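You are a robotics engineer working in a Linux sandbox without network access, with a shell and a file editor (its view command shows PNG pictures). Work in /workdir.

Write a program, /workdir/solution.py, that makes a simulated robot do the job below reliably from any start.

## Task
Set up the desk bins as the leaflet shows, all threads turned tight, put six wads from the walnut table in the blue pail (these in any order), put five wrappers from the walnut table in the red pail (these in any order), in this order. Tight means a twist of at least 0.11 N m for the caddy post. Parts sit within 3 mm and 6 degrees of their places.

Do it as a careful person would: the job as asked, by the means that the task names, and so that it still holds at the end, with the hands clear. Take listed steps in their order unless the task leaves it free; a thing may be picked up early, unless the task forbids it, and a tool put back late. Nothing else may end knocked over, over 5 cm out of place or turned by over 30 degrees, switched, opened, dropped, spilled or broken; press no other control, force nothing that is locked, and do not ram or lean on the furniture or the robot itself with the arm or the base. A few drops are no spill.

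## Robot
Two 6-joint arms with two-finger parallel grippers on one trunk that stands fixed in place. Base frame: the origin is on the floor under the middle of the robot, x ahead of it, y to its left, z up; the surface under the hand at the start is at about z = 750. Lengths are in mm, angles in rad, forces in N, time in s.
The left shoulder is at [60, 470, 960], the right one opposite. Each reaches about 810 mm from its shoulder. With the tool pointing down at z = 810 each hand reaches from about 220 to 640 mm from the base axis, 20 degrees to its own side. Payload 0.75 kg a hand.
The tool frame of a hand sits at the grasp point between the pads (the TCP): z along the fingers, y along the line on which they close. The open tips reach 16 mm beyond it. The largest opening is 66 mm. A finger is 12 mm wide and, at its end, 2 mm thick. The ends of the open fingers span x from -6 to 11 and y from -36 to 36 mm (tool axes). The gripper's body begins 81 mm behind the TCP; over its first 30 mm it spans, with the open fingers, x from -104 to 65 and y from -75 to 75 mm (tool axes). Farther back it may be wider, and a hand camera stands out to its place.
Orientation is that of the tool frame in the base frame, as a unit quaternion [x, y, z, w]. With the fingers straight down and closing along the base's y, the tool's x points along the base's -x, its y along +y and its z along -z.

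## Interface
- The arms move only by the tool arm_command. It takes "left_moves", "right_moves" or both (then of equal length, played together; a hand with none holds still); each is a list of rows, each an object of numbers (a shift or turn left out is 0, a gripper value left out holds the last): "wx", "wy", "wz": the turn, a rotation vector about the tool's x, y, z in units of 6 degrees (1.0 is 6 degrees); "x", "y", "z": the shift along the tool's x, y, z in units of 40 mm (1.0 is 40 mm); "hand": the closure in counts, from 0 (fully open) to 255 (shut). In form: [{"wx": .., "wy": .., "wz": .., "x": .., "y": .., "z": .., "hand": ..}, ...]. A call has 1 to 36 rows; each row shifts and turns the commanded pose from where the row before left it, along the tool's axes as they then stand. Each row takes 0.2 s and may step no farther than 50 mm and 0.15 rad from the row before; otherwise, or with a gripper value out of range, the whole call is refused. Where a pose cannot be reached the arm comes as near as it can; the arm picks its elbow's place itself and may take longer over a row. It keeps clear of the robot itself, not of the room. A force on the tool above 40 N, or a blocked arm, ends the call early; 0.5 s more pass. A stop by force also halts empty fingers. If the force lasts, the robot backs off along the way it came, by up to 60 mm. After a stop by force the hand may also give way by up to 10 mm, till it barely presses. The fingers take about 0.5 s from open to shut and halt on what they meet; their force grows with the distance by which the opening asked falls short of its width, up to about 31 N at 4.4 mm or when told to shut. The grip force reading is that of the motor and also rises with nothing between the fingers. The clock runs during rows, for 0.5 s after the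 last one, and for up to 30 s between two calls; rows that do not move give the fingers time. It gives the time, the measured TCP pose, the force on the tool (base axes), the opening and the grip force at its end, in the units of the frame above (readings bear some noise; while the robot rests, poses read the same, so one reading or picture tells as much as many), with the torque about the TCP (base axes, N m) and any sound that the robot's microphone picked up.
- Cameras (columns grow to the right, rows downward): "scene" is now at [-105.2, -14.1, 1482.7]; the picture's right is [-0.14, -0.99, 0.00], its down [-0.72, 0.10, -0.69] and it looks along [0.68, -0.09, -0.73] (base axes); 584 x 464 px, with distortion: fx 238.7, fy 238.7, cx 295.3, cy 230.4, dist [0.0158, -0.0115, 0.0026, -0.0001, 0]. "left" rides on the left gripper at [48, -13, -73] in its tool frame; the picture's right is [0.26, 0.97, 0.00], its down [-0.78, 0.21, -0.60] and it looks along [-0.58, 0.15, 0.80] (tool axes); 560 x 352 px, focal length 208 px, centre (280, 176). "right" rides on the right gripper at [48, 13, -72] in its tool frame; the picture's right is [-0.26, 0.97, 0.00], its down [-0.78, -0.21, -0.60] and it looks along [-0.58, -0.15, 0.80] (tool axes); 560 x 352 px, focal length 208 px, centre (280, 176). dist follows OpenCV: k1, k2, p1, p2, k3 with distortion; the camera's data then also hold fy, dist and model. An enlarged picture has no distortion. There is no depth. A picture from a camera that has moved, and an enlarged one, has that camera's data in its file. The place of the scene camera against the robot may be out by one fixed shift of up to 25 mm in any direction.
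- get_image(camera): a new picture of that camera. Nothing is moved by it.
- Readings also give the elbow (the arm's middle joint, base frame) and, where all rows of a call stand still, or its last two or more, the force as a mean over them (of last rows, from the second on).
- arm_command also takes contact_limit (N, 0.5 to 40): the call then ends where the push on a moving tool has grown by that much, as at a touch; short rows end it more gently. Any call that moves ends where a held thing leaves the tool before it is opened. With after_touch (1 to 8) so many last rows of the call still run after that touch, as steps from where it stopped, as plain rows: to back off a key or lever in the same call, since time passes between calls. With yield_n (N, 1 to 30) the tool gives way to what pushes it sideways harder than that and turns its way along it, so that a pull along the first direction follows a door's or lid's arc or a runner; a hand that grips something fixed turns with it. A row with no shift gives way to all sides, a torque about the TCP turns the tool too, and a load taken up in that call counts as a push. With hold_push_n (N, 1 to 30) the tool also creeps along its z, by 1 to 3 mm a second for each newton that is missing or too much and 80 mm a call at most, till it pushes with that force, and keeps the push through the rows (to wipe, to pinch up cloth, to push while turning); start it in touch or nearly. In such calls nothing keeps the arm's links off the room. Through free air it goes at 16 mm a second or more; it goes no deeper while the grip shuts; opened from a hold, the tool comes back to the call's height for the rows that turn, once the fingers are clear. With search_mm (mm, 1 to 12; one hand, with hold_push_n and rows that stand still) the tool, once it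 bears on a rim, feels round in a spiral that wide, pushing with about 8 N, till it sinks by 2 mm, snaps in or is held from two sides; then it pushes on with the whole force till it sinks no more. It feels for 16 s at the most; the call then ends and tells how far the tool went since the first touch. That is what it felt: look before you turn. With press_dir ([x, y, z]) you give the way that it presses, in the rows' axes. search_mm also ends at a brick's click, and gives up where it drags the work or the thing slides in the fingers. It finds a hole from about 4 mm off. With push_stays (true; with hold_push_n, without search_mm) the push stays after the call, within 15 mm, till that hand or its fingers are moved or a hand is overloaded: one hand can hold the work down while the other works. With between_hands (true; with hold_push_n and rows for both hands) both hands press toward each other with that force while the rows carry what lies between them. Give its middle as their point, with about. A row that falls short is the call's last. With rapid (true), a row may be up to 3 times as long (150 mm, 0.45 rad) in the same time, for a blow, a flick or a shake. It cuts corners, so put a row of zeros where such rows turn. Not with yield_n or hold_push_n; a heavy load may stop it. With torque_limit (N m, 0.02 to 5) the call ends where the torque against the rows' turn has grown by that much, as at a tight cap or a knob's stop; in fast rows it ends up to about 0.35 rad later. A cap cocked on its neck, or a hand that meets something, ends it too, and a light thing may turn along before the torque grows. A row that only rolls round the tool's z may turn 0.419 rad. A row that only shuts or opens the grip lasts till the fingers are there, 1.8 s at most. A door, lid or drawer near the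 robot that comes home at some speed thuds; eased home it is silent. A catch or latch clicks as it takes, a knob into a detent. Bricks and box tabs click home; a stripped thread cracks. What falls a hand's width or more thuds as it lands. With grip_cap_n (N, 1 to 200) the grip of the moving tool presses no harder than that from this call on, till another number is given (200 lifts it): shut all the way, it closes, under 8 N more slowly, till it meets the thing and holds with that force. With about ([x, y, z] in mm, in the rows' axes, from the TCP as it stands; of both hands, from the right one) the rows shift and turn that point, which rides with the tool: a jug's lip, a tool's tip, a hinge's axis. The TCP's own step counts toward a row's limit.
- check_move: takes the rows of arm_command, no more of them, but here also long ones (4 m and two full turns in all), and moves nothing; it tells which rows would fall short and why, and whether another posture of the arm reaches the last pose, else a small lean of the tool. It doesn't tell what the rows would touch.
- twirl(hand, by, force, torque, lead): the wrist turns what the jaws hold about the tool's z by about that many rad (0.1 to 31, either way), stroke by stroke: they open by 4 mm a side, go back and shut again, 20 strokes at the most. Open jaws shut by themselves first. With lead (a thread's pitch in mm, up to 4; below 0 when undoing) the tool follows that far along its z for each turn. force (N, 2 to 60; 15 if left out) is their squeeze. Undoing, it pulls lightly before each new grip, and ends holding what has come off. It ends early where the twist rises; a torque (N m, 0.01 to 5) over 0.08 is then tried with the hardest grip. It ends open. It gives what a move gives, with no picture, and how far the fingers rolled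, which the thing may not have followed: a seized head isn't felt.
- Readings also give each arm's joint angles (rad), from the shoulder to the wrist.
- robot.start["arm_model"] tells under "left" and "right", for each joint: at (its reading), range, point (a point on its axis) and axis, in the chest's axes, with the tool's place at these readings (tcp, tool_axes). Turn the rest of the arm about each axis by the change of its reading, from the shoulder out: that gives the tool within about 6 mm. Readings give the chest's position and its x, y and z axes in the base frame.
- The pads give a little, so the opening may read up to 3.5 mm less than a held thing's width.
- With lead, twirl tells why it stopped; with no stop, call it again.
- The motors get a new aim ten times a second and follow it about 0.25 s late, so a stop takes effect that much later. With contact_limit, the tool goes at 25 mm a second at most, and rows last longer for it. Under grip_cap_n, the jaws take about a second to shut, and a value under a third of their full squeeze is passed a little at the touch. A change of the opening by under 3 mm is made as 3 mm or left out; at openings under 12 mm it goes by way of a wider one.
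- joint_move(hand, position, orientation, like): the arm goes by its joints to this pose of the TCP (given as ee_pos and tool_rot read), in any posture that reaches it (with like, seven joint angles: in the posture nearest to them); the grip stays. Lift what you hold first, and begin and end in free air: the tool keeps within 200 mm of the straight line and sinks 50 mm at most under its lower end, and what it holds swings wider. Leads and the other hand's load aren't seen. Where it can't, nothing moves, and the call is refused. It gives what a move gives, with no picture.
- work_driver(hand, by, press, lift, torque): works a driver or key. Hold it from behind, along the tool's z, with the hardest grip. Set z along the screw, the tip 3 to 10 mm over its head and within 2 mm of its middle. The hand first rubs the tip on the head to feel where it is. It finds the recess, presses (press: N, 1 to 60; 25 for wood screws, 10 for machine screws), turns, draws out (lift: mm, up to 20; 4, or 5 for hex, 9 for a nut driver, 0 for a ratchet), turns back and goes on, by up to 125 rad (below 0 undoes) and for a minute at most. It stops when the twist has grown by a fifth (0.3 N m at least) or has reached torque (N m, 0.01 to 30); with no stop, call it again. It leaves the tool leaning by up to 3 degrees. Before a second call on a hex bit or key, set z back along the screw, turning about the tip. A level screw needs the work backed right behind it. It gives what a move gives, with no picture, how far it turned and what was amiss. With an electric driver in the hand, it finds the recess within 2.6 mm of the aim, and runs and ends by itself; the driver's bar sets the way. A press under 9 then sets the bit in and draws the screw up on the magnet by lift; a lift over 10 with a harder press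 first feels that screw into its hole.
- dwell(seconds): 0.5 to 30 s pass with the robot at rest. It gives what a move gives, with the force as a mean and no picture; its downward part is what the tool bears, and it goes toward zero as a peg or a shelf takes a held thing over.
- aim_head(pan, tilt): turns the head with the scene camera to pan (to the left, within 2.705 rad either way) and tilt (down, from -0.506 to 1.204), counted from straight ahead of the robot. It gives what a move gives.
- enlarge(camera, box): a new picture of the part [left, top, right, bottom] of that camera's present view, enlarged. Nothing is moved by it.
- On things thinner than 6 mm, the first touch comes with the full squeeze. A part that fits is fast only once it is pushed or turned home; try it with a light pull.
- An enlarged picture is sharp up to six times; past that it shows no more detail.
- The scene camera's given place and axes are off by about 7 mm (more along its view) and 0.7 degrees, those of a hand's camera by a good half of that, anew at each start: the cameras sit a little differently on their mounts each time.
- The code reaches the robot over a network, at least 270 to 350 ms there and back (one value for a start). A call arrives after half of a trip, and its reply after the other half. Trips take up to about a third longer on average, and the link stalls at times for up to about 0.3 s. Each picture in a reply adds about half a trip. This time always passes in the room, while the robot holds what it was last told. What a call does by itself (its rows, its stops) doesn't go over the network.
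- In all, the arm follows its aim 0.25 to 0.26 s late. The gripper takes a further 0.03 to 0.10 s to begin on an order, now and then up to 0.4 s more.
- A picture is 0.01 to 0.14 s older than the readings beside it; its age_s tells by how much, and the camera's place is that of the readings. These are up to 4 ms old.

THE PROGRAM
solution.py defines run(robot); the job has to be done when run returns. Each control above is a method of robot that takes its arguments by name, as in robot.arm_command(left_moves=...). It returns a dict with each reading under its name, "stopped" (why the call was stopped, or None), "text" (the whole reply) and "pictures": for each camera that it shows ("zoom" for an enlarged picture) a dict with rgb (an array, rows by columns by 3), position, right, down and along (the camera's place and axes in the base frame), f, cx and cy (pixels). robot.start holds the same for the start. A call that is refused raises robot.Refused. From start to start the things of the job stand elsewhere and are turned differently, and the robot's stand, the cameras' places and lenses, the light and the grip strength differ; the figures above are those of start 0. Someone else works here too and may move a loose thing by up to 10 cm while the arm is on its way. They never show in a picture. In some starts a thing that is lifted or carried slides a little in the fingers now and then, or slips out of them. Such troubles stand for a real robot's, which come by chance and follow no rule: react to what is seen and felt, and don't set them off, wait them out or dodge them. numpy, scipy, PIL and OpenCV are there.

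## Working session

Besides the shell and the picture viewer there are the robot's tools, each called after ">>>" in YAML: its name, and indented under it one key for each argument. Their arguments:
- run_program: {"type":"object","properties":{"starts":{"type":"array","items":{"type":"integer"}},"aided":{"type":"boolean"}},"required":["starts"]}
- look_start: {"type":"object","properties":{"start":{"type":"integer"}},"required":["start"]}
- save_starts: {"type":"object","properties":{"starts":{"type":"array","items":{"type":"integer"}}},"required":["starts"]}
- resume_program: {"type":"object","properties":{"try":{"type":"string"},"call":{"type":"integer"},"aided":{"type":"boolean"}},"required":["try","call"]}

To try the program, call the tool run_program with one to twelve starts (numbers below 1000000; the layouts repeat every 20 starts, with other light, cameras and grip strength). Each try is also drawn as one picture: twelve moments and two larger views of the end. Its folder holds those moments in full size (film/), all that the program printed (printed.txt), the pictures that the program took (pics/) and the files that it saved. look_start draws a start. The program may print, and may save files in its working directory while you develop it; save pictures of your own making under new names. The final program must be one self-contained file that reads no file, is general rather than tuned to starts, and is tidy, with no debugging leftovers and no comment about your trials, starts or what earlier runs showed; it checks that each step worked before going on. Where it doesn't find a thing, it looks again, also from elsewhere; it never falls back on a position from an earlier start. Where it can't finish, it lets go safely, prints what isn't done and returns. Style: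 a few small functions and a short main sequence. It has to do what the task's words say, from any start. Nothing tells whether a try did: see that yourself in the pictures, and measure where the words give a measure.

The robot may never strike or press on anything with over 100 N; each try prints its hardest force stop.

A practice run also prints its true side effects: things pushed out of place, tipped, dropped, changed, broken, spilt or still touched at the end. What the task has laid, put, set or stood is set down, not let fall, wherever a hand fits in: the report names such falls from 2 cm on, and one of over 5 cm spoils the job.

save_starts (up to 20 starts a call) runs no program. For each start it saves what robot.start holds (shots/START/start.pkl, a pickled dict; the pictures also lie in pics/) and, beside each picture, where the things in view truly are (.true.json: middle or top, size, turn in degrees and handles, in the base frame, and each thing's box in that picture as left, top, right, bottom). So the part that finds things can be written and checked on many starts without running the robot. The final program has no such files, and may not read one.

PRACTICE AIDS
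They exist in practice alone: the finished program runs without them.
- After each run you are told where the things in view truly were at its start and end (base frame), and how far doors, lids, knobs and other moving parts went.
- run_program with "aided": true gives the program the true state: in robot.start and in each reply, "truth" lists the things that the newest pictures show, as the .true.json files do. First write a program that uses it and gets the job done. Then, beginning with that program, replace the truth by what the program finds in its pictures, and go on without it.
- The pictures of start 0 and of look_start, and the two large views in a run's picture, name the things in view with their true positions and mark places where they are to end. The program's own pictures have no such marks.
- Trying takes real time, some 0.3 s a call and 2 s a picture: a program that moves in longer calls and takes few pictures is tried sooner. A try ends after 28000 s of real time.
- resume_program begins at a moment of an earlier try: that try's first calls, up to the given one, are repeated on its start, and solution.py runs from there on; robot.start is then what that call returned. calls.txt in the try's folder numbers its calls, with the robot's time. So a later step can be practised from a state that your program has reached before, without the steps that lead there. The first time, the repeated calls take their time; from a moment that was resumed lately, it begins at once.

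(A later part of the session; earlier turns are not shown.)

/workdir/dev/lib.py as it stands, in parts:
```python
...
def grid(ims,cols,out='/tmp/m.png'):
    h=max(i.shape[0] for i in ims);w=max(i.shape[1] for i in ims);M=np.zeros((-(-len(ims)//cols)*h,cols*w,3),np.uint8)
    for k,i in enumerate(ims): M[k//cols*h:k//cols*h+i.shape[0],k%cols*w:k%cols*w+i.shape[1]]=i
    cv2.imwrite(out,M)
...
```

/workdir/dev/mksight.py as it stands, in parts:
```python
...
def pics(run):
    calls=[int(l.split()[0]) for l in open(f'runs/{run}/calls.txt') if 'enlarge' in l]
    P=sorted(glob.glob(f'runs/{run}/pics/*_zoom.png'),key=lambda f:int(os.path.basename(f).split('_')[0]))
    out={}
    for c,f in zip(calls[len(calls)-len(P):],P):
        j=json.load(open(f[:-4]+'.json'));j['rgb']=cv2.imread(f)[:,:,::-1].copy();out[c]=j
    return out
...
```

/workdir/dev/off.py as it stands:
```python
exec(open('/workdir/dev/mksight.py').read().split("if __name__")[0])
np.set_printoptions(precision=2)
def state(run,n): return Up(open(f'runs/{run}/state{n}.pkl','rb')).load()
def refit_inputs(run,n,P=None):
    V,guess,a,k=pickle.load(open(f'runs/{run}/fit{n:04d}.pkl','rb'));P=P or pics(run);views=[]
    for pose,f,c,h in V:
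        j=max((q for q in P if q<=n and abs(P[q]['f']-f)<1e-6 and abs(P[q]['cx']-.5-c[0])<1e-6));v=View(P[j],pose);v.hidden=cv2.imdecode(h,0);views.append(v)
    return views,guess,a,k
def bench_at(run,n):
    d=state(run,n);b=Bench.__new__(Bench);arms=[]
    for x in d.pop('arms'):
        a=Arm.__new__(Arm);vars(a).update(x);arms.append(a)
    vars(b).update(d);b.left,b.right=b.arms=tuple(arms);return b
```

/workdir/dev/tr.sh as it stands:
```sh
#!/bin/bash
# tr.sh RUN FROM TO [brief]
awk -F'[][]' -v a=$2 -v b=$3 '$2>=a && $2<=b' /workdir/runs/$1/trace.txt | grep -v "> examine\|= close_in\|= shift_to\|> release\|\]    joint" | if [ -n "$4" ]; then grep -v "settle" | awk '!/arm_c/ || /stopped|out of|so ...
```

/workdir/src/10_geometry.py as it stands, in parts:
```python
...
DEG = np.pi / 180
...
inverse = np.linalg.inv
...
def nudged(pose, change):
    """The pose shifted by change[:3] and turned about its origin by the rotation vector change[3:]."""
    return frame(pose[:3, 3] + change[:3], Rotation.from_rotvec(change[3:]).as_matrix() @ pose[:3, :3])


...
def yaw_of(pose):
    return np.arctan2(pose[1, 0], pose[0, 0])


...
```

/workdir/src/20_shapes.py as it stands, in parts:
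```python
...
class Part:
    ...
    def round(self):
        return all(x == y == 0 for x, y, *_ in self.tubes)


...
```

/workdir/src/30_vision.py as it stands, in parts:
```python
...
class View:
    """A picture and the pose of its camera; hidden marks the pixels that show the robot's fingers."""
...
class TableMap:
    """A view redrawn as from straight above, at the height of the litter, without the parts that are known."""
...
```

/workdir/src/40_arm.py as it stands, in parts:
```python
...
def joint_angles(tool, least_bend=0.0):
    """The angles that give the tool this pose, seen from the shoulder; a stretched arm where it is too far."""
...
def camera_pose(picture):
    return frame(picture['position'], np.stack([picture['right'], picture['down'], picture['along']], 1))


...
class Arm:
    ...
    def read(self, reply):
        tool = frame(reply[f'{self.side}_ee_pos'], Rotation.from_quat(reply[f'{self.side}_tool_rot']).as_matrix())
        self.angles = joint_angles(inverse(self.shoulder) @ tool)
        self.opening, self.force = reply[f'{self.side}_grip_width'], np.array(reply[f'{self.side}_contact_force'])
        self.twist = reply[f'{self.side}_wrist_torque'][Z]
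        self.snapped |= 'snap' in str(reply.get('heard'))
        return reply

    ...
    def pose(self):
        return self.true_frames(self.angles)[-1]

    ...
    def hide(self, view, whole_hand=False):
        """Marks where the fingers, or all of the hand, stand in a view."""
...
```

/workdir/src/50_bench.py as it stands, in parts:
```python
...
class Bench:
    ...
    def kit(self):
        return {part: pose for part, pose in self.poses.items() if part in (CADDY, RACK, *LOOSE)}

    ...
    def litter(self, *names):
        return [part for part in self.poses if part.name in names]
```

View /workdir/runs/049_start32/film.png

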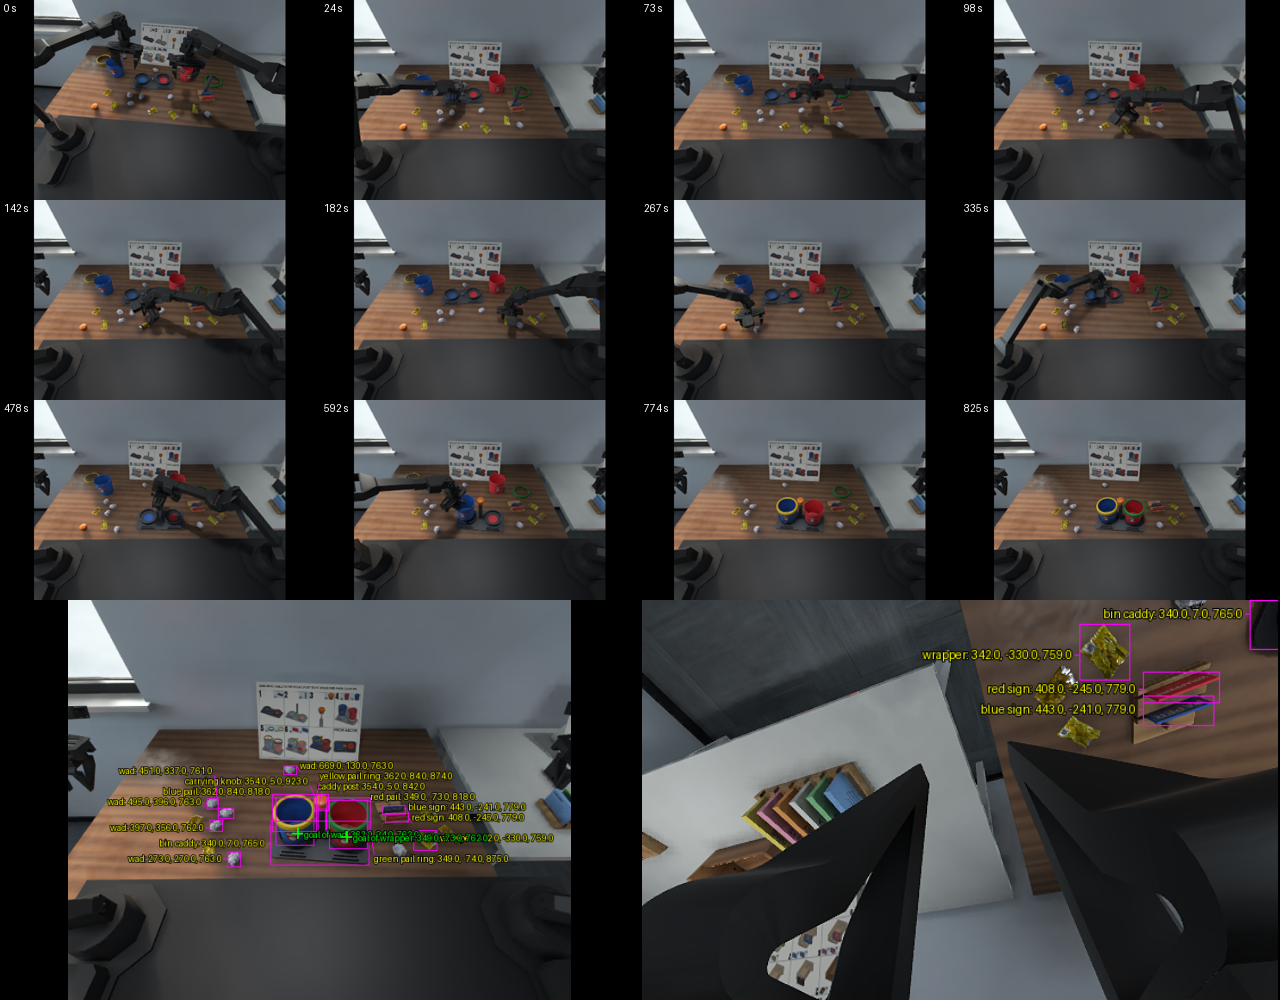

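```bash
cd /workdir && W=640 python3 dev/pic.py 049_start32:f431 049_start34:f486,f495 049_start35:f560 2; dev/tr.sh 049_start35 545 567; echo;  dev/tr.sh 049_start33 432 456
```

```text
[545] arm_c l n=5 p=[623.6 632.9 779.1] F=[ 3.4 1. -3.3] w=9.4 t=1091.8
[545] > put_in left <[361.3 77.7 866. ] y-4.5 t0.0> 12
[546] arm_c l n=34 p=[309.2 109.7 911.3] F=[-0.6 -1.3 1.4] w=9.4 t=1099.6
[548] fit yellow ring <[360.8 88.6 893.5] y-4.3 t1.2> d [-0.7 -1.4 1. -0.7 -1.2 -0. ] share 0.95
[550] fit caddy <[340.5 -1.1 750. ] y-94.5 t0.0> d [-0.6 -0.1 -0. -0. -0. 0. ] share 0.58
[551] arm_c l n=2 p=[306.7 99.1 899.6] F=[-3. 5.7 -1.4] w=9.4 t=1103.2
[552] arm_c l n=11 p=[307.6 98.9 901. ] F=[-0.3 -0.3 0. ] w=9.4 t=1106.3
[553] arm_c l n=11 p=[308.8 99.3 902.2] F=[-1.9 4. -1.4] w=9.4 t=1109.4
[553] settle [-1.9 0.6 -2.2 -0.2 0. -0.1] -> [ 0.2 0.8 0.4 0.2 -0.1 0.1] 2
[554] arm_c l n=2 p=[308.1 97.5 899.7] F=[ 0.3 -0.8 2.2] w=9.4 t=1110.7
[554] > push_down left <[360.7 77.6 866. ] y-4.5 t0.0> 4 3
[555] arm_c l n=4 p=[308.2 99. 886.8] F=[0.1 1.8 1.6] w=9.4 t=1112.3
[556] arm_c l n=2 p=[308.1 98.8 886.9] F=[-0.6 1.3 -0.7] w=9.4 t=1113.6
[556] = push_down left <[360.7 77.6 866. ] y-4.5 t0.0> 4 3 -> 2.87 0.0s
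[556] = put_in left <[361.3 77.7 866. ] y-4.5 t0.0> 12 -> <[360.7 77.6 866. ] y-4.5 t0.0> 0.5s
[556] > push_down left <[360.7 77.6 866. ] y-4.5 t0.0> 0.50 0
[557] arm_c l n=4 p=[307.7 98.3 885.6] F=[-0.5 -1.8 5.5] w=9.4 t=1115.3
[558] arm_c l n=2 p=[307.9 98.1 885.6] F=[-1.5 3.2 2.7] w=9.1 t=1116.6
[558] = push_down left <[360.7 77.6 866. ] y-4.5 t0.0> 0.50 0 -> 1.92 0.0s
[560] fit yellow ring <[359.9 77.7 870.3] y-4.6 t3.0> d [-0.1 0.6 2.4 1.1 -2.8 0. ] share 0.93
[561] arm_c l n=5 p=[308.9 97.7 900.4] F=[ 0.8 0. -2.8] w=9.1 t=1119.6
[561] ## trouble lay_ring yellow ring : the yellow ring does not go all the way down
[561] checkpoint trouble 561
[561] > recover
[562] arm_c l n=1 p=[309. 97.1 901.5] F=[-0.1 0.5 -3.6] w=9.1 t=1120.7
[566] fit caddy <[340.7 -1. 750. ] y-94.5 t0.0> d [ 0.2 0.1 -0. 0. 0. -0.1] share 0.56
[567] fit caddy <[355.5 -2.2 750. ] y-105.2 t0.0> d [-3.9 0.4 -0. 0. -0. -1.5] share 0.33
[567] ! recover the caddy is not to be seen
[567] ## FAILED attempt Trouble('the caddy is not to be seen')
[567] checkpoint failed 567

[432] arm_c r n=3 p=[ 355.4 -501. 810.1] F=[ 0.1 -1.3 1.6] w=12.9 t=826.4
[432] settle [-0.8 -0.6 -1.4 -0.4 -0.1 0.2] -> [-0.8 -0.6 -1.4 -0.4 -0.1 0.2] 0
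[433] arm_c r n=4 {'contact_limit': 10} p=[ 363.3 -479. 795.5] F=[ 0.4 -1.2 1.4] w=12.9 t=828.4
[434] arm_c r n=1 {'grip_cap_n': 200} p=[ 362.7 -478.9 794.7] F=[0.2 0.4 4.7] w=2.7 t=829.6
[435] arm_c r n=4 p=[ 363.6 -480. 808.2] F=[ 2.9 -2.2 -4.1] w=2.7 t=831.3
[436] arm_c r n=3 p=[ 363.5 -480. 831.1] F=[ 2.2 -0.5 -3.2] w=2.7 t=832.8
[436] > put_in right <[284.4 -79.7 758. ] y-89.3 t0.0> 13.70
[437] arm_c r n=24 p=[ 268.4 -103.5 826.1] F=[-0.6 -0.7 2.4] w=2.7 t=838.8
[439] fit red sign <[278.1 -90.2 792.3] y-89.6 t1.2> d [ 1.2 0.5 3.2 0.3 -0.5 -0. ] share 0.99
[441] fit caddy <[343.5 0.5 750. ] y-89.3 t0.0> d [-0.1 -0.6 0. 0. 0. 0. ] share 0.60
[442] arm_c r n=2 p=[275.9 -92.5 813.2] F=[-1.7 -1.9 1.7] w=2.7 t=842.5
[442] settle [-0. 0.3 0.9 -0.1 0. 0.1] -> [-0. 0.3 0.9 -0.1 0. 0.1] 0
[443] arm_c r n=2 p=[276. -92.5 810.4] F=[-0.5 -0.5 1.4] w=2.7 t=843.8
[443] > push_down right <[284.3 -80.3 758. ] y-89.3 t0.0> 5.70 3
[444] arm_c r n=5 p=[275.4 -88.7 804.7] F=[-4.7 -4.6 11.1] w=3.0 t=845.6
[445] arm_c r n=3 p=[275.1 -90.3 800.9] F=[-0.7 0.5 7.5] w=3.0 t=847.1
[445] = push_down right <[284.3 -80.3 758. ] y-89.3 t0.0> 5.70 3 -> 8.65 0.0s
[445] = put_in right <[284.4 -79.7 758. ] y-89.3 t0.0> 13.70 -> <[284.3 -80.3 758. ] y-89.3 t0.0> 0.5s
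[445] > push_down right <[284.3 -80.3 758. ] y-89.3 t0.0> 0.50 3
[446] arm_c r n=6 p=[275.8 -91. 797.6] F=[-4.8 -7.2 11.5] w=3.0 t=849.2
[447] arm_c r n=2 p=[275.3 -91.4 796. ] F=[-0.5 -3.3 10.7] w=3.0 t=850.4
[447] = push_down right <[284.3 -80.3 758. ] y-89.3 t0.0> 0.50 3 -> 3.86 0.0s
[449] fit red sign <[285.1 -73.8 766. ] y-90.2 t10.0> d [ 1.3 4.4 4.2 9.2 -0.8 -1.2] share 1.00
[450] arm_c r n=7 p=[277.1 -91.3 813.4] F=[-0.3 -1.1 -3. ] w=2.7 t=853.8
[450] ## trouble mount_sign red sign : the red sign does not go all the way down
[450] checkpoint trouble 450
[450] > recover
[451] arm_c r n=1 p=[277.3 -91.3 813.5] F=[ 0.4 -0.7 -3.1] w=2.7 t=854.9
[455] fit caddy <[343.6 1.4 750. ] y-89.3 t0.0> d [ 0.2 0.9 0. 0. 0. -0. ] share 0.58
[456] fit caddy <[343.5 1.4 750. ] y-89.5 t0.0> d [-7. -2.4 0. 0. 0. -1.2] share 0.58
[456] ! recover the caddy is not to be seen
[456] ## FAILED attempt Trouble('the caddy is not to be seen')
[456] checkpoint failed 456
```

View /tmp/m.png

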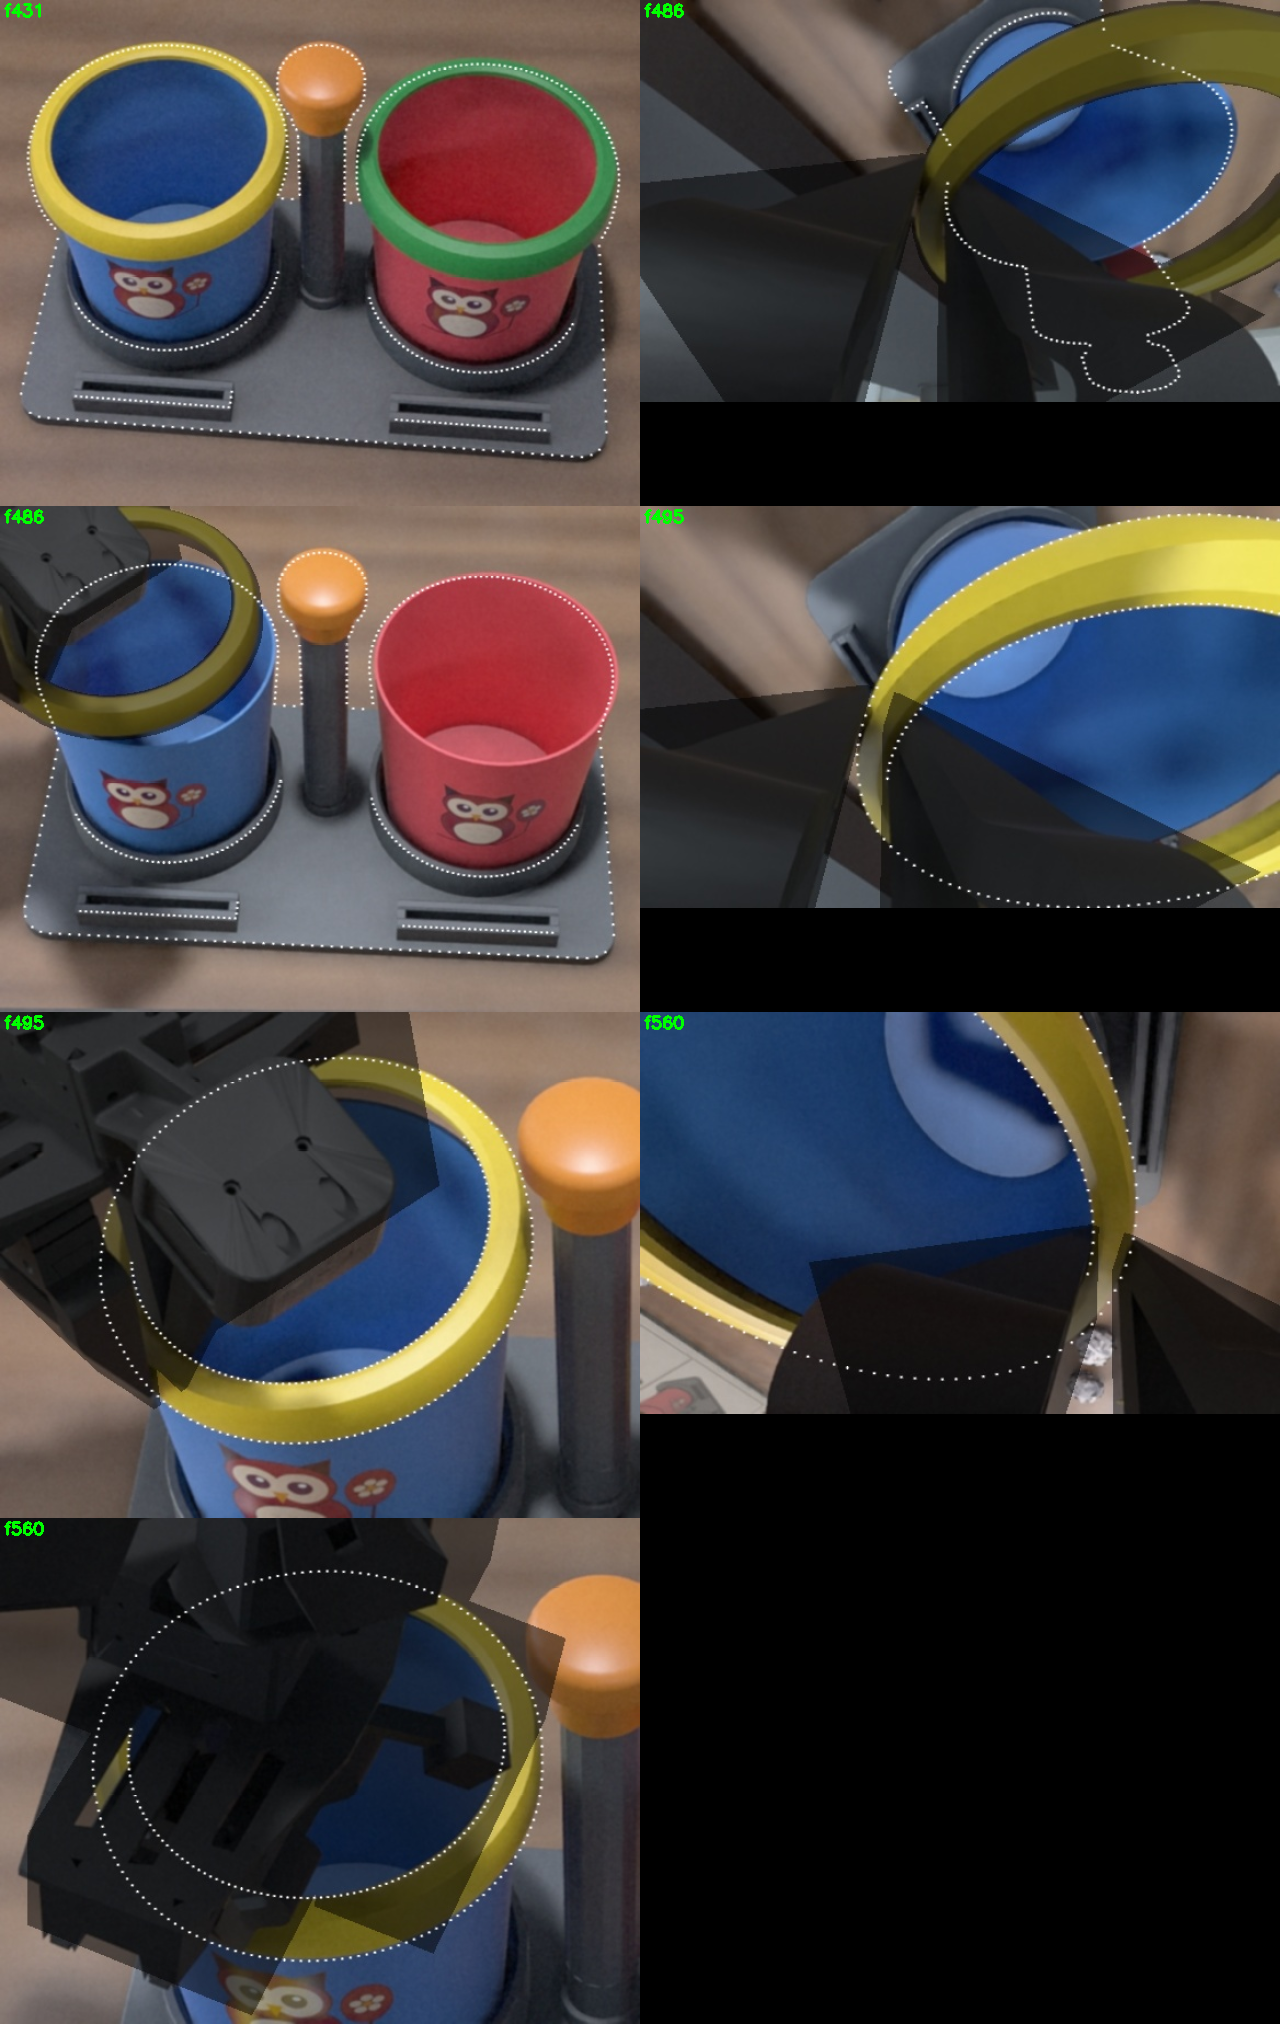

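```bash
cd /workdir && dev/tr.sh 049_start32 58 70; echo; dev/tr.sh 049_start35 100 110; echo;  dev/tr.sh 049_start35 277 300; grep -h "STEP" runs/049_start3{2,5}/trace.txt | tr '\n' ' '; grep -n "40 N\|force" runs/049_start35/trace.txt | cut -c1-250
```

```text
[58] = examine right wrapper -> False 0.0s
[58] > shift_to wrapper a(45, 2) .
[58] > close_in right wrapper . <[ 0. 0. 18.5] y0.0 t0.0>
[59] arm_c r n=9 p=[290.1 -36.5 826.3] F=[ 2.8 5.5 -1.4] w=65.9 t=107.0
[60] = examine right wrapper -> False 0.0s
[60] > shift_to wrapper a(45, 2) .
[60] > close_in right wrapper . <[ 0. 0. 18.5] y0.0 t0.0>
[61] arm_c r n=5 p=[283. -44.6 825. ] F=[ 3.7 5.1 -1. ] w=65.9 t=109.7
[62] = examine right wrapper -> True 0.0s
[63] arm_c r n=4 p=[278.6 -44.9 793.7] F=[-0.6 0.2 1.9] w=65.9 t=111.7
[63] settle [-0.2 -1.4 -1.5 -0.1 0. 0. ] -> [-0.2 -1.4 -1.5 -0.1 0. 0. ] 0
[64] arm_c r n=4 {'contact_limit': 10} p=[278.5 -44.5 766.3] F=[-2.5 -4.7 3.2] w=65.9 t=113.6
[65] arm_c r n=15 {'hold_push_n': 10, 'press_dir': [-0.005326803344799076, 0.004197689410999307, 0.9999770020204137], 'grip_cap_n': 9} p=[275. -38.3 766.1] F=[-1.8 -2.7 12.8] w=38.2 t=119.4
[66] arm_c r n=4 p=[278.1 -43.3 768.4] F=[ 0.1 2.7 -2.9] w=38.2 t=121.1
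[66] > set_down right <[ 331. -340. 750.] y-140.2 t0.0>
[67] arm_c r n=16 p=[ 332.1 -351.3 782.3] F=[1.9 1.9 0.6] w=20.9 t=126.2 stopped in row 16 (right hand): the held thing left the tool
[68] arm_c r n=1 p=[ 331.6 -351.5 782.1] F=[ 0.7 0.7 -0.7] w=37.1 t=127.4
[69] arm_c r n=4 p=[ 330.8 -349.8 826.6] F=[-1.1 0.4 -3.4] w=37.1 t=129.0
[69] ! set_down the wrapper has slipped out of the fingers
[69] ! shift_to the wrapper has slipped out of the fingers
[69] ! clear_lane the wrapper has slipped out of the fingers
[69] ## trouble fetch_caddy : the wrapper has slipped out of the fingers
[69] checkpoint trouble 69
[69] > recover
[70] arm_c r n=9 p=[ 280.1 -519.5 1074.5] F=[-0.5 -0.7 -3.9] w=37.1 t=131.7

[100] arm_c l n=1 p=[411.9 350.8 767.3] F=[-3.1 5.7 5.4] w=65.1 t=229.4
[101] arm_c l n=4 p=[411.6 348.7 810.9] F=[-0.5 -1. -3. ] w=66.1 t=231.0
[101] > shift_to wrapper a(11, 2) .
[101] > shift_to wad a(123, 2) .
[101] > close_in left wad . <[ 0. 0. 18.5] y180.0 t0.0>
[102] arm_c l n=19 p=[418.9 253.7 833.3] F=[-3.1 1.9 -0.3] w=66.1 t=237.0
[103] = examine left wad -> True 0.0s
[104] arm_c l n=4 p=[423.3 251.9 796.8] F=[ 0.4 -0.6 1.7] w=66.1 t=239.2
[104] settle [ 0.3 0.2 0.8 0. -0. 0.4] -> [ 0.3 0.2 0.8 0. -0. 0.4] 0
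[105] arm_c l n=4 {'contact_limit': 10} p=[422.6 252.9 766.7] F=[ 1. -0.5 1.5] w=66.1 t=241.3
[106] arm_c l n=15 {'hold_push_n': 10, 'press_dir': [-0.0018112876930343389, 0.004003796241106071, 0.999990344379661], 'grip_cap_n': 9} p=[423.3 252. 766.1] F=[-3.3 0.9 13.3] w=0.0 t=249.9
[107] arm_c l n=1 p=[423.4 252. 766. ] F=[-3.1 2. 15. ] w=0.0 t=251.0
[108] arm_c l n=1 p=[423.3 251.8 766.2] F=[ 0.4 -0.2 0.7] w=66.1 t=253.7
[109] arm_c l n=4 p=[419.6 254.2 799.5] F=[ 0. -0.9 -2.5] w=66.1 t=255.4
[109] ! close_in the fingers missed the wad
[109] ! shift_to the fingers missed the wad
[109] ! clear_lane the fingers missed the wad
[109] ## trouble fetch_caddy : the fingers missed the wad
[109] checkpoint trouble 109
[109] > recover
[110] arm_c l n=20 p=[ 283. 519.4 1075.6] F=[2.6 0. 1.5] w=66.1 t=260.2

[278] fit caddy <[341.3 -0.9 750. ] y-94.6 t0.0> d [-3. 0.5 0. 0. 0. -6.2] share 0.97
[279] fit post <[355.9 -2.2 766. ] y-94.6 t0.0> d [ 0.7 -0.3 0. -0. 0. -0. ] share 0.90
[279] checkpoint screw the post tight 279
[279] STEP snap the knob on
[279] > pick_for knob . left a(12, 4, 4)
[279] > close_in left knob . <[ 0. 0. 24.] y-120.0 t10.0>
[280] arm_c l n=8 p=[422.7 565.4 841.2] F=[-3. -1.2 0.4] w=66.1 t=665.2
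[281] fit knob <[418.9 553.5 750. ] y-0.0 t0.0> d [-1.5 -1.9 -0. -0. 0. -0. ] share 1.00
[281] = examine left knob -> True 0.0s
[282] arm_c l n=1 p=[424.1 565.6 840.4] F=[-4. -0.9 0.8] w=61.9 t=666.9
[283] arm_c l n=4 p=[421.3 557. 801. ] F=[1.1 0.8 1.5] w=61.9 t=668.6
[283] settle [-1. -0.3 -1.1 0. 0.1 -0.1] -> [-1. -0.3 -1.1 0. 0.1 -0.1] 0
[284] arm_c l n=4 {'contact_limit': 10} p=[419.3 553.4 773.6] F=[1. 0.8 1.3] w=61.9 t=670.6
[285] arm_c l n=1 {'grip_cap_n': 200} p=[418.6 553. 772.4] F=[-0.6 0.1 2. ] w=0.0 t=672.1
[286] arm_c l n=1 p=[418.4 553.4 772.3] F=[ 0.1 -0.5 0.3] w=0.0 t=673.1
[287] arm_c l n=1 p=[418.3 553.9 772.2] F=[-1.9 0.6 0.2] w=61.9 t=674.6
[288] arm_c l n=4 p=[421.2 560.7 814.8] F=[ 1.3 0.1 -2.5] w=61.9 t=676.5
[288] ! close_in the fingers missed the knob
[288] ! pick_for the fingers missed the knob
[288] ## trouble mount_knob : the fingers missed the knob
[288] checkpoint trouble 288
[288] > recover
[289] arm_c l n=9 p=[ 283.5 520.4 1081.1] F=[2.2 1.5 0.7] w=61.9 t=679.1
[294] fit caddy <[341.2 -0.9 750. ] y-94.5 t0.0> d [-0. 0. -0. 0. 0. 0.] share 0.96
[294] > pick_for knob . left a(12, 4, 4)
[294] > close_in left knob . <[ 0. 0. 24.] y-90.0 t10.0>
[295] arm_c l n=1 p=[ 280.2 520.1 1077.3] F=[2.9 0.8 2.4] w=66.1 t=684.9
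[296] arm_c l n=12 p=[403.9 477.7 844.1] F=[ 1.2 -1.1 2. ] w=66.1 t=688.2
[297] fit knob <[397.5 489.9 750. ] y0.0 t0.0> d [-1.1 -1.3 -0. 0. 0. 0. ] share 0.93
[297] = examine left knob -> True 0.0s
[298] arm_c l n=1 p=[403.5 477.7 843.1] F=[-0.1 0. 1.9] w=61.9 t=690.4
[299] arm_c l n=3 p=[397.9 484.5 802.6] F=[ 0.6 -0.2 1.6] w=61.9 t=691.9
[299] settle [-0.7 -0.7 0.6 0.1 -0.2 0.2] -> [-0.7 -0.7 0.6 0.1 -0.2 0.2] 0
[300] arm_c l n=4 {'contact_limit': 10} p=[398.7 489.9 773.7] F=[ 0.7 -0.7 1.8] w=61.9 t=693.9
[0] STEP look round [50] STEP bring the caddy within reach [162] STEP calibrate the arms [186] STEP screw the post tight [234] STEP snap the knob on [266] STEP put the blue pail in [300] STEP put the red pail in [334] STEP turn the blue pail to the front [349] STEP turn the red pail to the front [350] STEP lay the yellow ring on [386] STEP snap the yellow ring home [398] STEP lay the green ring on [0] STEP look round [51] STEP bring the caddy within reach [198] STEP calibrate the arms [222] STEP screw the post tight [279] STEP snap the knob on [326] STEP put the blue pail in [359] STEP put the red pail in [394] STEP turn the blue pail to the front [494] STEP turn the red pail to the front [537] STEP lay the yellow ring on 58:[59]    arm_c r n=3 {'contact_limit': 8} p=[ 311.7 -348.6  767.6] F=[-1.   0.2  5.6] w=36.4 t=123.3 stopped in row 3 (right hand): the force on the tool changed by as much as was asked; the commanded pose now lies on the row's line, as far along a
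79:[72]    arm_c l n=3 {'contact_limit': 8} p=[331.  292.7 766.3] F=[-0.3  0.5  3.4] w=30.8 t=158.9 stopped in row 3 (left hand): the force on the tool changed by as much as was asked; the commanded pose now lies on the row's line, as far along as th
102:[85]    arm_c r n=4 {'contact_limit': 8} p=[ 307.1 -259.3  766.6] F=[-0.1  0.2  2.3] w=40.2 t=192.4 stopped in row 4 (right hand): the force on the tool changed by as much as was asked; the commanded pose now lies on the row's line, as far along 
125:[98]    arm_c l n=3 {'contact_limit': 8} p=[409.8 340.2 766.6] F=[0.8 0.  3.6] w=28.0 t=227.1 stopped in row 3 (left hand): the force on the tool changed by as much as was asked; the commanded pose now lies on the row's line, as far along as the 
174:[125]    arm_c l n=1  p=[253.7 256.3 768.1] F=[ 0.2 -1.3  0.8] w=60.2 t=292.0 stopped in row 1 (left hand): the force on the tool passed its limit at 51 N (the readings are from after the stop); the commanded pose is now the measured one
195:[137]    arm_c r n=3 {'contact_limit': 8} p=[ 374.6 -413.7  767.4] F=[-0.3 -0.2  3.4] w=39.5 t=328.4 stopped in row 3 (right hand): the force on the tool changed by as much as was asked; the commanded pose now lies on the row's line, as far along
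216:[148]    arm_c r n=3 {'contact_limit': 8} p=[ 456.5 -427.2  768.3] F=[1.9 0.6 3.7] w=36.8 t=360.0 stopped in row 3 (right hand): the force on the tool changed by as much as was asked; the commanded pose now lies on the row's line, as far along as
```

```bash
cd /workdir && dev/tr.sh 049_start35 115 128; echo; dev/tr.sh 049_start35 394 537 b | grep -v "> close_in\|= examine\|> lead\|= lead\|> sight" | cut -c1-150; echo; dev/tr.sh 049_start32 50 62 | cut -c1-150
```

```text
[115] fit caddy <[539.2 157.4 750. ] y-91.2 t0.0> d [ 0. 0. -0. -0. 0. -0.] share 0.94
[115] > clear_lane
[115] > shift_to wrapper a(13, 2) .
[115] > shift_to wad a(125, 2) .
[115] > close_in left wad . <[ 0. 0. 18.5] y120.0 t0.0>
[116] arm_c l n=11 p=[433.4 268.6 837.5] F=[-3.7 1.6 1.2] w=66.1 t=268.8
[117] = examine left wad -> True 0.0s
[118] arm_c l n=3 p=[442.9 269.7 796.9] F=[-3.9 3.5 0.9] w=66.1 t=270.9
[118] settle [-0.3 0.2 0.8 -0.1 0. -0.1] -> [-0.3 0.2 0.8 -0.1 0. -0.1] 0
[119] arm_c l n=5 {'contact_limit': 10} p=[443.4 269.6 769.6] F=[ 1.6 -0.5 1. ] w=66.1 t=273.1
[120] arm_c l n=15 {'hold_push_n': 10, 'press_dir': [0.0011743138650943572, 0.0016772591378893887, 0.9999979038921685], 'grip_cap_n': 9} p=[442.7 268.7 766. ] F=[-2.7 2.2 12. ] w=27.3 t=280.4
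[121] arm_c l n=4 p=[440.1 270.7 770.6] F=[ 0.6 -0.8 -3.1] w=27.3 t=282.1
[121] > set_down left <[268. 248. 750.] y-52.6 t0.0>
[122] arm_c l n=22 p=[267.6 252.1 784.3] F=[ 0.7 -0.9 1.3] w=27.3 t=287.4
[123] arm_c l n=3 {'contact_limit': 8} p=[266.2 251.5 766.5] F=[-0.7 1. 4.5] w=27.3 t=289.0
[124] arm_c l n=1 p=[266.4 251.6 766.4] F=[-2. 2.6 15.2] w=26.9 t=290.1
[125] arm_c l n=1 p=[253.7 256.3 768.1] F=[ 0.2 -1.3 0.8] w=60.2 t=292.0 stopped in row 1 (left hand): the force on the tool passed its limit at 51 N (the readings are from after the stop)
[126] arm_c l n=4 p=[256.3 254.9 812.7] F=[ 0.4 -0.4 -2.3] w=48.3 t=293.6
[126] > shift_to wrapper a(13, 2) .
[126] > shift_to wrapper a(13, 2) .
[126] > close_in right wrapper . <[ 5. 0. 19.6] y-10.0 t10.0>
[127] arm_c l n=15 p=[ 280.3 519.6 1074.9] F=[-0.3 1.3 -2.2] w=48.3 t=298.6

[394] fit red pail <[350.2 -80.7 758. ] y-94.5 t0.0> d [ 1.5 1.1 0. 0. 0. -0. ] share 0.98
[394] checkpoint put the red pail in 394
[394] STEP turn the blue pail to the front
[395] fit blue pail <[362.8 77.4 758. ] y-94.5 t0.0> d [ 1.5 -0.3 0. 0. 0. 0. ] share 0.86
[395] = sight_owl blue pail -> False 0.0s
[398] fit blue pail <[361.5 77.3 758. ] y90.0 t0.0> d [-1.3 -0.1 0. -0. 0. -0. ] share 1.00
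[409] fit blue pail <[360.4 77.6 758. ] y-150.0 t0.0> d [-2.5 0.2 0. 0. 0. 0. ] share 0.87
[409] = sight_owl blue pail -> False 0.0s
[412] fit blue pail <[359.7 77.3 758. ] y90.0 t0.0> d [-0.7 -0.3 0. -0. 0. -0. ] share 1.00
[423] fit blue pail <[360.7 79. 758. ] y-150.0 t0.0> d [ 0.3 1.4 0. 0. 0. -0. ] share 0.87
[423] = sight_owl blue pail -> True 0.0s
[426] fit blue pail <[360. 79.1 758. ] y-72.5 t0.0> d [-0.6 0.1 0. -0. -0. 0. ] share 0.95
[438] fit blue pail <[360.7 78.2 758. ] y-94.5 t0.0> d [ 0.1 -0.8 0. 0. 0. 0. ] share 0.88
[438] = sight_owl blue pail -> True 0.0s
[441] fit blue pail <[360.1 78.4 758. ] y-88.6 t0.0> d [-0.6 0.2 0. 0. -0. -0. ] share 0.92
[452] fit blue pail <[360.1 77.2 758. ] y-94.5 t0.0> d [-0.6 -1.1 0. 0. 0. 0. ] share 0.88
[452] = sight_owl blue pail -> True 0.0s
[455] fit blue pail <[359. 77.2 758. ] y-91.2 t0.0> d [-1.1 -0. 0. -0. 0. 0. ] share 1.00
[466] fit blue pail <[362.2 79.6 758. ] y-94.5 t0.0> d [2.1 2.4 0. 0. 0. 0. ] share 0.86
[466] = sight_owl blue pail -> True 0.0s
[469] fit blue pail <[361.5 79.6 758. ] y-98.9 t0.0> d [-0.7 0.1 0. -0. -0. -0. ] share 0.96
[480] fit blue pail <[361.2 78.8 758. ] y-94.5 t0.0> d [-0.9 -0.8 0. 0. 0. 0. ] share 0.87
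[480] = sight_owl blue pail -> True 0.0s
[483] fit blue pail <[360.3 77.9 758. ] y-89.5 t0.0> d [-1. -0.9 0. -0. -0. 0. ] share 0.81
[494] fit blue pail <[360.2 78.7 758. ] y-94.5 t0.0> d [-1.1 -0. 0. 0. 0. 0. ] share 0.87
[494] = sight_owl blue pail -> True 0.0s
[494] checkpoint turn the blue pail to the front 494
[494] STEP turn the red pail to the front
[495] fit red pail <[350.1 -80.6 758. ] y-94.5 t0.0> d [ 1.4 1.3 0. 0. 0. -0. ] share 0.99
[495] = sight_owl red pail -> True 0.0s
[498] fit red pail <[350. -80.8 758. ] y-99.1 t0.0> d [-0.1 -0.2 0. -0. -0. -0. ] share 0.92
[509] fit red pail <[348.1 -82.9 758. ] y-94.5 t0.0> d [-2.1 -2.3 0. 0. 0. 0. ] share 0.99
[509] = sight_owl red pail -> True 0.0s
[512] fit red pail <[347.4 -82.4 758. ] y-99.4 t0.0> d [-0.7 0.4 0. 0. 0. 0. ] share 0.97
[523] fit red pail <[348.5 -83.3 758. ] y-94.5 t0.0> d [ 0.4 -0.4 0. 0. 0. 0. ] share 0.99
[523] = sight_owl red pail -> True 0.0s
[526] fit red pail <[348. -83.7 758. ] y-90.0 t0.0> d [-0.5 -0.4 0. -0. -0. -0. ] share 0.99
[537] fit red pail <[347.6 -82.9 758. ] y-94.5 t0.0> d [-0.9 0.4 0. 0. 0. 0. ] share 0.99
[537] = sight_owl red pail -> True 0.0s
[537] checkpoint turn the red pail to the front 537
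[537] STEP lay the yellow ring on
[537] > pick_for yellow ring . left a(12, 4, 4)

[50] checkpoint look round 50
[50] STEP bring the caddy within reach
[50] > clear_lane
[50] > shift_to wrapper a(45, 2) .
[50] > close_in right wrapper . <[ 0. 0. 18.5] y180.0 t0.0>
[51] arm_c r n=16 p=[284.8 -35.6 836. ] F=[-2.2 -3.1 0.8] w=65.9 t=92.3
[52] = examine right wrapper -> False 0.1s
[52] > shift_to wrapper a(45, 2) .
[52] > close_in right wrapper . <[ 0. 0. 18.5] y180.0 t0.0>
[53] arm_c r n=7 p=[294.3 -33.9 833.9] F=[-2.4 -4.5 0.1] w=65.9 t=95.5
[54] = examine right wrapper -> False 0.1s
[54] > shift_to wrapper a(45, 2) .
[54] > close_in right wrapper . <[ 0. 0. 18.5] y180.0 t0.0>
[55] arm_c r n=6 p=[296.7 -30.7 833.8] F=[-1.7 -3.6 0.5] w=65.9 t=98.4
[56] = examine right wrapper -> False 0.1s
[56] > shift_to wrapper a(45, 2) .
[56] > close_in right wrapper . <[ 0. 0. 18.5] y0.0 t0.0>
[57] arm_c r n=17 p=[298.6 -26.5 835.2] F=[-2.2 -5.7 -0.5] w=65.9 t=103.5
[58] = examine right wrapper -> False 0.0s
[58] > shift_to wrapper a(45, 2) .
[58] > close_in right wrapper . <[ 0. 0. 18.5] y0.0 t0.0>
[59] arm_c r n=9 p=[290.1 -36.5 826.3] F=[ 2.8 5.5 -1.4] w=65.9 t=107.0
[60] = examine right wrapper -> False 0.0s
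[60] > shift_to wrapper a(45, 2) .
[60] > close_in right wrapper . <[ 0. 0. 18.5] y0.0 t0.0>
[61] arm_c r n=5 p=[283. -44.6 825. ] F=[ 3.7 5.1 -1. ] w=65.9 t=109.7
[62] = examine right wrapper -> True 0.0s
```

```bash
cd /workdir && dev/tr.sh 049_start35 498 526 | cut -c1-170; grep "^\[123\]" runs/049_start35/trace.txt | cut -c1-500; W=420 python3 dev/pic.py 049_start32:52,54,56,58,60,62 3
```

```text
[498] fit red pail <[350. -80.8 758. ] y-99.1 t0.0> d [-0.1 -0.2 0. -0. -0. -0. ] share 0.92
[498] = examine right red pail -> True 0.0s
[499] arm_c r n=1 p=[287.1 -70.9 939.6] F=[-1.9 -4. -0.8] w=30.1 t=1017.8
[500] arm_c r n=4 p=[290.9 -69.9 898.2] F=[0.5 1.7 1.5] w=30.1 t=1019.5
[500] settle [-1. 0.5 -0.4 -0.2 -0.1 -0.2] -> [-1. 0.5 -0.4 -0.2 -0.1 -0.2] 0
[501] arm_c r n=4 {'contact_limit': 10} p=[294.4 -71.3 870.7] F=[0. 0.5 1.6] w=30.1 t=1021.4
[502] arm_c r n=1 {'grip_cap_n': 200} p=[294.3 -71. 869.3] F=[0. 1.4 5.1] w=2.4 t=1022.7
[503] arm_c r n=2 p=[291.8 -74.3 869.7] F=[ 3.3 6.4 -0.8] w=2.4 t=1023.9
[504] arm_c r n=1 p=[291.8 -74.6 869.7] F=[ 0. -0.4 -2.2] w=2.4 t=1024.9
[505] arm_c r n=1 p=[291.4 -75.5 869.9] F=[-1.7 -2.8 -0.8] w=30.4 t=1026.2
[506] arm_c r n=4 p=[289. -75.9 912.3] F=[-0.4 0.5 -2.9] w=30.4 t=1027.8
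[506] = lead_to red pail . <[350.1 -80.6 758. ] y-94.5 t0.0> -> True 0.2s
[507] arm_c r n=14 p=[ 283. -518.6 1082. ] F=[ 2.9 -0.5 1.7] w=30.4 t=1031.5
[508] > sight_owl red pail
[509] fit red pail <[348.1 -82.9 758. ] y-94.5 t0.0> d [-2.1 -2.3 0. 0. 0. 0. ] share 0.99
[509] = sight_owl red pail -> True 0.0s
[509] > lead_to red pail . <[348.1 -82.9 758. ] y-94.5 t0.0>
[509] > close_in right red pail . <[ 0. 56.2 113. ] y0.0 t4.4>
[510] arm_c r n=1 p=[ 279.9 -519.7 1078.2] F=[-1.2 -0.4 -0.2] w=65.5 t=1034.5
[511] arm_c r n=13 p=[406.9 -93.5 939.8] F=[-5.5 -4.3 -0.9] w=65.5 t=1038.0
[512] fit red pail <[347.4 -82.4 758. ] y-99.4 t0.0> d [-0.7 0.4 0. 0. 0. 0. ] share 0.97
[512] = examine right red pail -> True 0.0s
[513] arm_c r n=1 p=[408. -93.3 940.1] F=[-1. -1.7 0.2] w=30.4 t=1039.8
[514] arm_c r n=4 p=[405.7 -91.8 899.3] F=[1.4 0.4 1.3] w=30.4 t=1041.5
[514] settle [ 0.4 -0.8 0.2 -0.2 0. 0. ] -> [ 0.4 -0.8 0.2 -0.2 0. 0. ] 0
[515] arm_c r n=4 {'contact_limit': 10} p=[403.3 -91.2 871. ] F=[1.4 0.7 1.9] w=30.4 t=1043.5
[516] arm_c r n=1 {'grip_cap_n': 200} p=[403.2 -90.1 869.2] F=[2.1 3.4 5.3] w=2.8 t=1044.7
[517] arm_c r n=2 p=[403.5 -84.5 872.1] F=[-3.8 -2.6 -1.4] w=2.4 t=1046.0
[518] arm_c r n=1 p=[403.6 -84.2 870.2] F=[4.5 5.3 0.5] w=2.4 t=1047.0
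[519] arm_c r n=1 p=[403.5 -84.2 870.2] F=[1.6 0.8 0.2] w=30.4 t=1048.7
[520] arm_c r n=4 p=[405.5 -85.3 910.4] F=[ 1.1 0.7 -2.3] w=30.4 t=1050.4
[520] = lead_to red pail . <[348.1 -82.9 758. ] y-94.5 t0.0> -> True 0.2s
[521] arm_c r n=15 p=[ 280.8 -518.9 1080.3] F=[ 2.4 -0.8 0.4] w=30.4 t=1054.2
[522] > sight_owl red pail
[523] fit red pail <[348.5 -83.3 758. ] y-94.5 t0.0> d [ 0.4 -0.4 0. 0. 0. 0. ] share 0.99
[523] = sight_owl red pail -> True 0.0s
[523] > lead_to red pail . <[348.5 -83.3 758. ] y-94.5 t0.0>
[523] > close_in right red pail . <[-28.1 -48.7 113. ] y-30.0 t4.4>
[524] arm_c r n=1 p=[ 279.6 -520. 1078.4] F=[-0.7 1.1 0.6] w=65.5 t=1057.3
[525] arm_c r n=14 p=[290.3 -54.8 939.6] F=[-3.5 -4.1 -0.3] w=65.5 t=1061.0
[526] fit red pail <[348. -83.7 758. ] y-90.0 t0.0> d [-0.5 -0.4 0. -0. -0. -0. ] share 0.99
[526] = examine right red pail -> True 0.0s
[123]    arm_c l n=3 {'contact_limit': 8} p=[266.2 251.5 766.5] F=[-0.7  1.   4.5] w=27.3 t=289.0
[123] > release left 66
```

View /tmp/m.png

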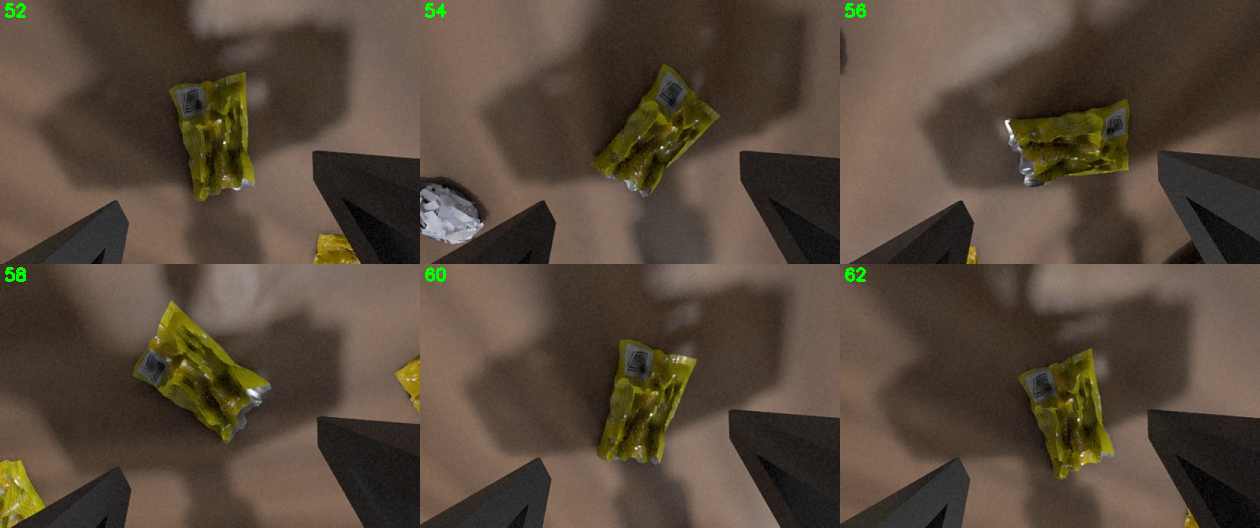

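```bash
cd /workdir && cat dev/mksight.py | head -30; cat dev/lib.py
```

```text
exec(open('/workdir/dev/lib.py').read())
import json,os
exec(open('/workdir/dev/tail.py').read().replace("open('trace.txt','w')","open('/dev/null','w')"));fit=_fit
def pics(run):
    calls=[int(l.split()[0]) for l in open(f'runs/{run}/calls.txt') if 'enlarge' in l]
    P=sorted(glob.glob(f'runs/{run}/pics/*_zoom.png'),key=lambda f:int(os.path.basename(f).split('_')[0]))
    out={}
    for c,f in zip(calls[len(calls)-len(P):],P):
        j=json.load(open(f[:-4]+'.json'));j['rgb']=cv2.imread(f)[:,:,::-1].copy();out[c]=j
    return out
if __name__=='__main__':
  D=[]
  for run,st in (('023_start0',198),('023_start4',322),('023_start2',50),('015_start0',49),('013_start4',None),('012_start7',None)):
    fs=glob.glob(f'runs/{run}/state*.pkl')
    if not fs: continue
    d=Up(open(f'runs/{run}/state{st}.pkl' if st else fs[0],'rb')).load();P=pics(run)
    for x in d['arms']:
        x.pop('wide');x.pop('robot');L=[]
        for ang,seen,true in x['sightings']:
            cam=x['shoulder']@joint_frames(ang)[-1]@x['given_mount']
            c=min(P,key=lambda c:np.linalg.norm(np.array(P[c]['position'])-cam[:3,3]));L.append((c,P[c]))
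        D.append((run,x,L))
  pickle.dump(D,open('dev/sight023.pkl','wb'));print([(r,x['side'],len(L)) for r,x,L in D])
import glob,pickle,sys,time
exec(''.join(open(f).read() for f in sorted(glob.glob('/workdir/src/*.py'))))
np.set_printoptions(suppress=True,linewidth=200,precision=2)
def given(p): return frame(p['position'],np.stack([p['right'],p['down'],p['along']],1))
def overlay(view,items,sc=1.0,g=0.75,raw=None):
    im=cv2.resize((255*(np.clip(view.rgb[:,:,::-1],0,255)/255.)**g).astype(np.uint8),None,fx=sc,fy=sc,interpolation=cv2.INTER_CUBIC)
    for part,pose in items:
        for c,P,n in outline(view,part,pose):
            for u in view.project(apply(pose,P)):
                if np.all(abs(u)<3000): cv2.circle(im,tuple(int(round(k*16)) for k in((u+.5)*sc-.5)),11,(255,255,255) if c!='grey' else (0,255,0),-1,cv2.LINE_AA,4)
    return im
def grid(ims,cols,out='/tmp/m.png'):
    h=max(i.shape[0] for i in ims);w=max(i.shape[1] for i in ims);M=np.zeros((-(-len(ims)//cols)*h,cols*w,3),np.uint8)
    for k,i in enumerate(ims): M[k//cols*h:k//cols*h+i.shape[0],k%cols*w:k%cols*w+i.shape[1]]=i
    cv2.imwrite(out,M)
NAMES={'bin caddy':CADDY,'blue pail':BLUE_PAIL,'red pail':RED_PAIL,'caddy post':POST,'carrying knob':KNOB,'yellow pail ring':YELLOW_RING,'green pail ring':GREEN_RING,'blue sign':BLUE_SIGN,'red sign':RED_SIGN}
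def truepose(t):
    p=NAMES[t['name']];c=t['centre'];return on_table(c[0],c[1],(t['yaw']+0)*DEG,8 if p in(POST,BLUE_SIGN,RED_SIGN) else 0)
```

```bash
cd /workdir && cat >> dev/off.py <<'E'
def hand_view(arm,pic,opening=66):
    arm.opening=opening;arm.angles=joint_angles(inverse(arm.shoulder)@camera_pose(pic)@inverse(arm.given_mount))
    return arm.hide(View(pic,arm.pose@nudged(arm.mount,arm.error[11:])))
E
cat > /tmp/t.py <<'E'
exec(open('/workdir/dev/off.py').read())
b=bench_at('049_start32',50);P=pics('049_start32');ims=[]
for c in (52,54,56,58,60,62):
    v=hand_view(b.right,P[c]);m=TableMap(v,280+np.array([-75,75]),-40+np.array([-75,75]),b.kit())
    print(c,[(n,p[:2,3],round(yaw_of(p)/DEG)) for n,p in m.litter()])
    im=cv2.cvtColor(np.clip(np.exp(m.light)*1.5,0,255).astype(np.uint8),cv2.COLOR_GRAY2BGR);im[...,2][m.rough>0]=200;im[...,1][m.yellow>0]=200;im[m.open==0]//=3;ims.append(im)
grid(ims,3)
E
python3 /tmp/t.py
```

```text
52 [('wrapper', array([290.1 , -26.61]), 97), ('wrapper', array([257.29, -44.98]), 138)]
54 [('wrapper', array([291.61, -23.72]), 132)]
56 [('wrapper', array([292.12, -18.75]), -177), ('wrapper', array([283.03, -54.23]), 155)]
58 [('wrapper', array([282.58, -28.03]), 74)]
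60 [('wrapper', array([275.83, -36.23]), -140)]
62 [('wrapper', array([259.45, -49.01]), 155), ('wrapper', array([286.28, -22.29]), 128)]
```

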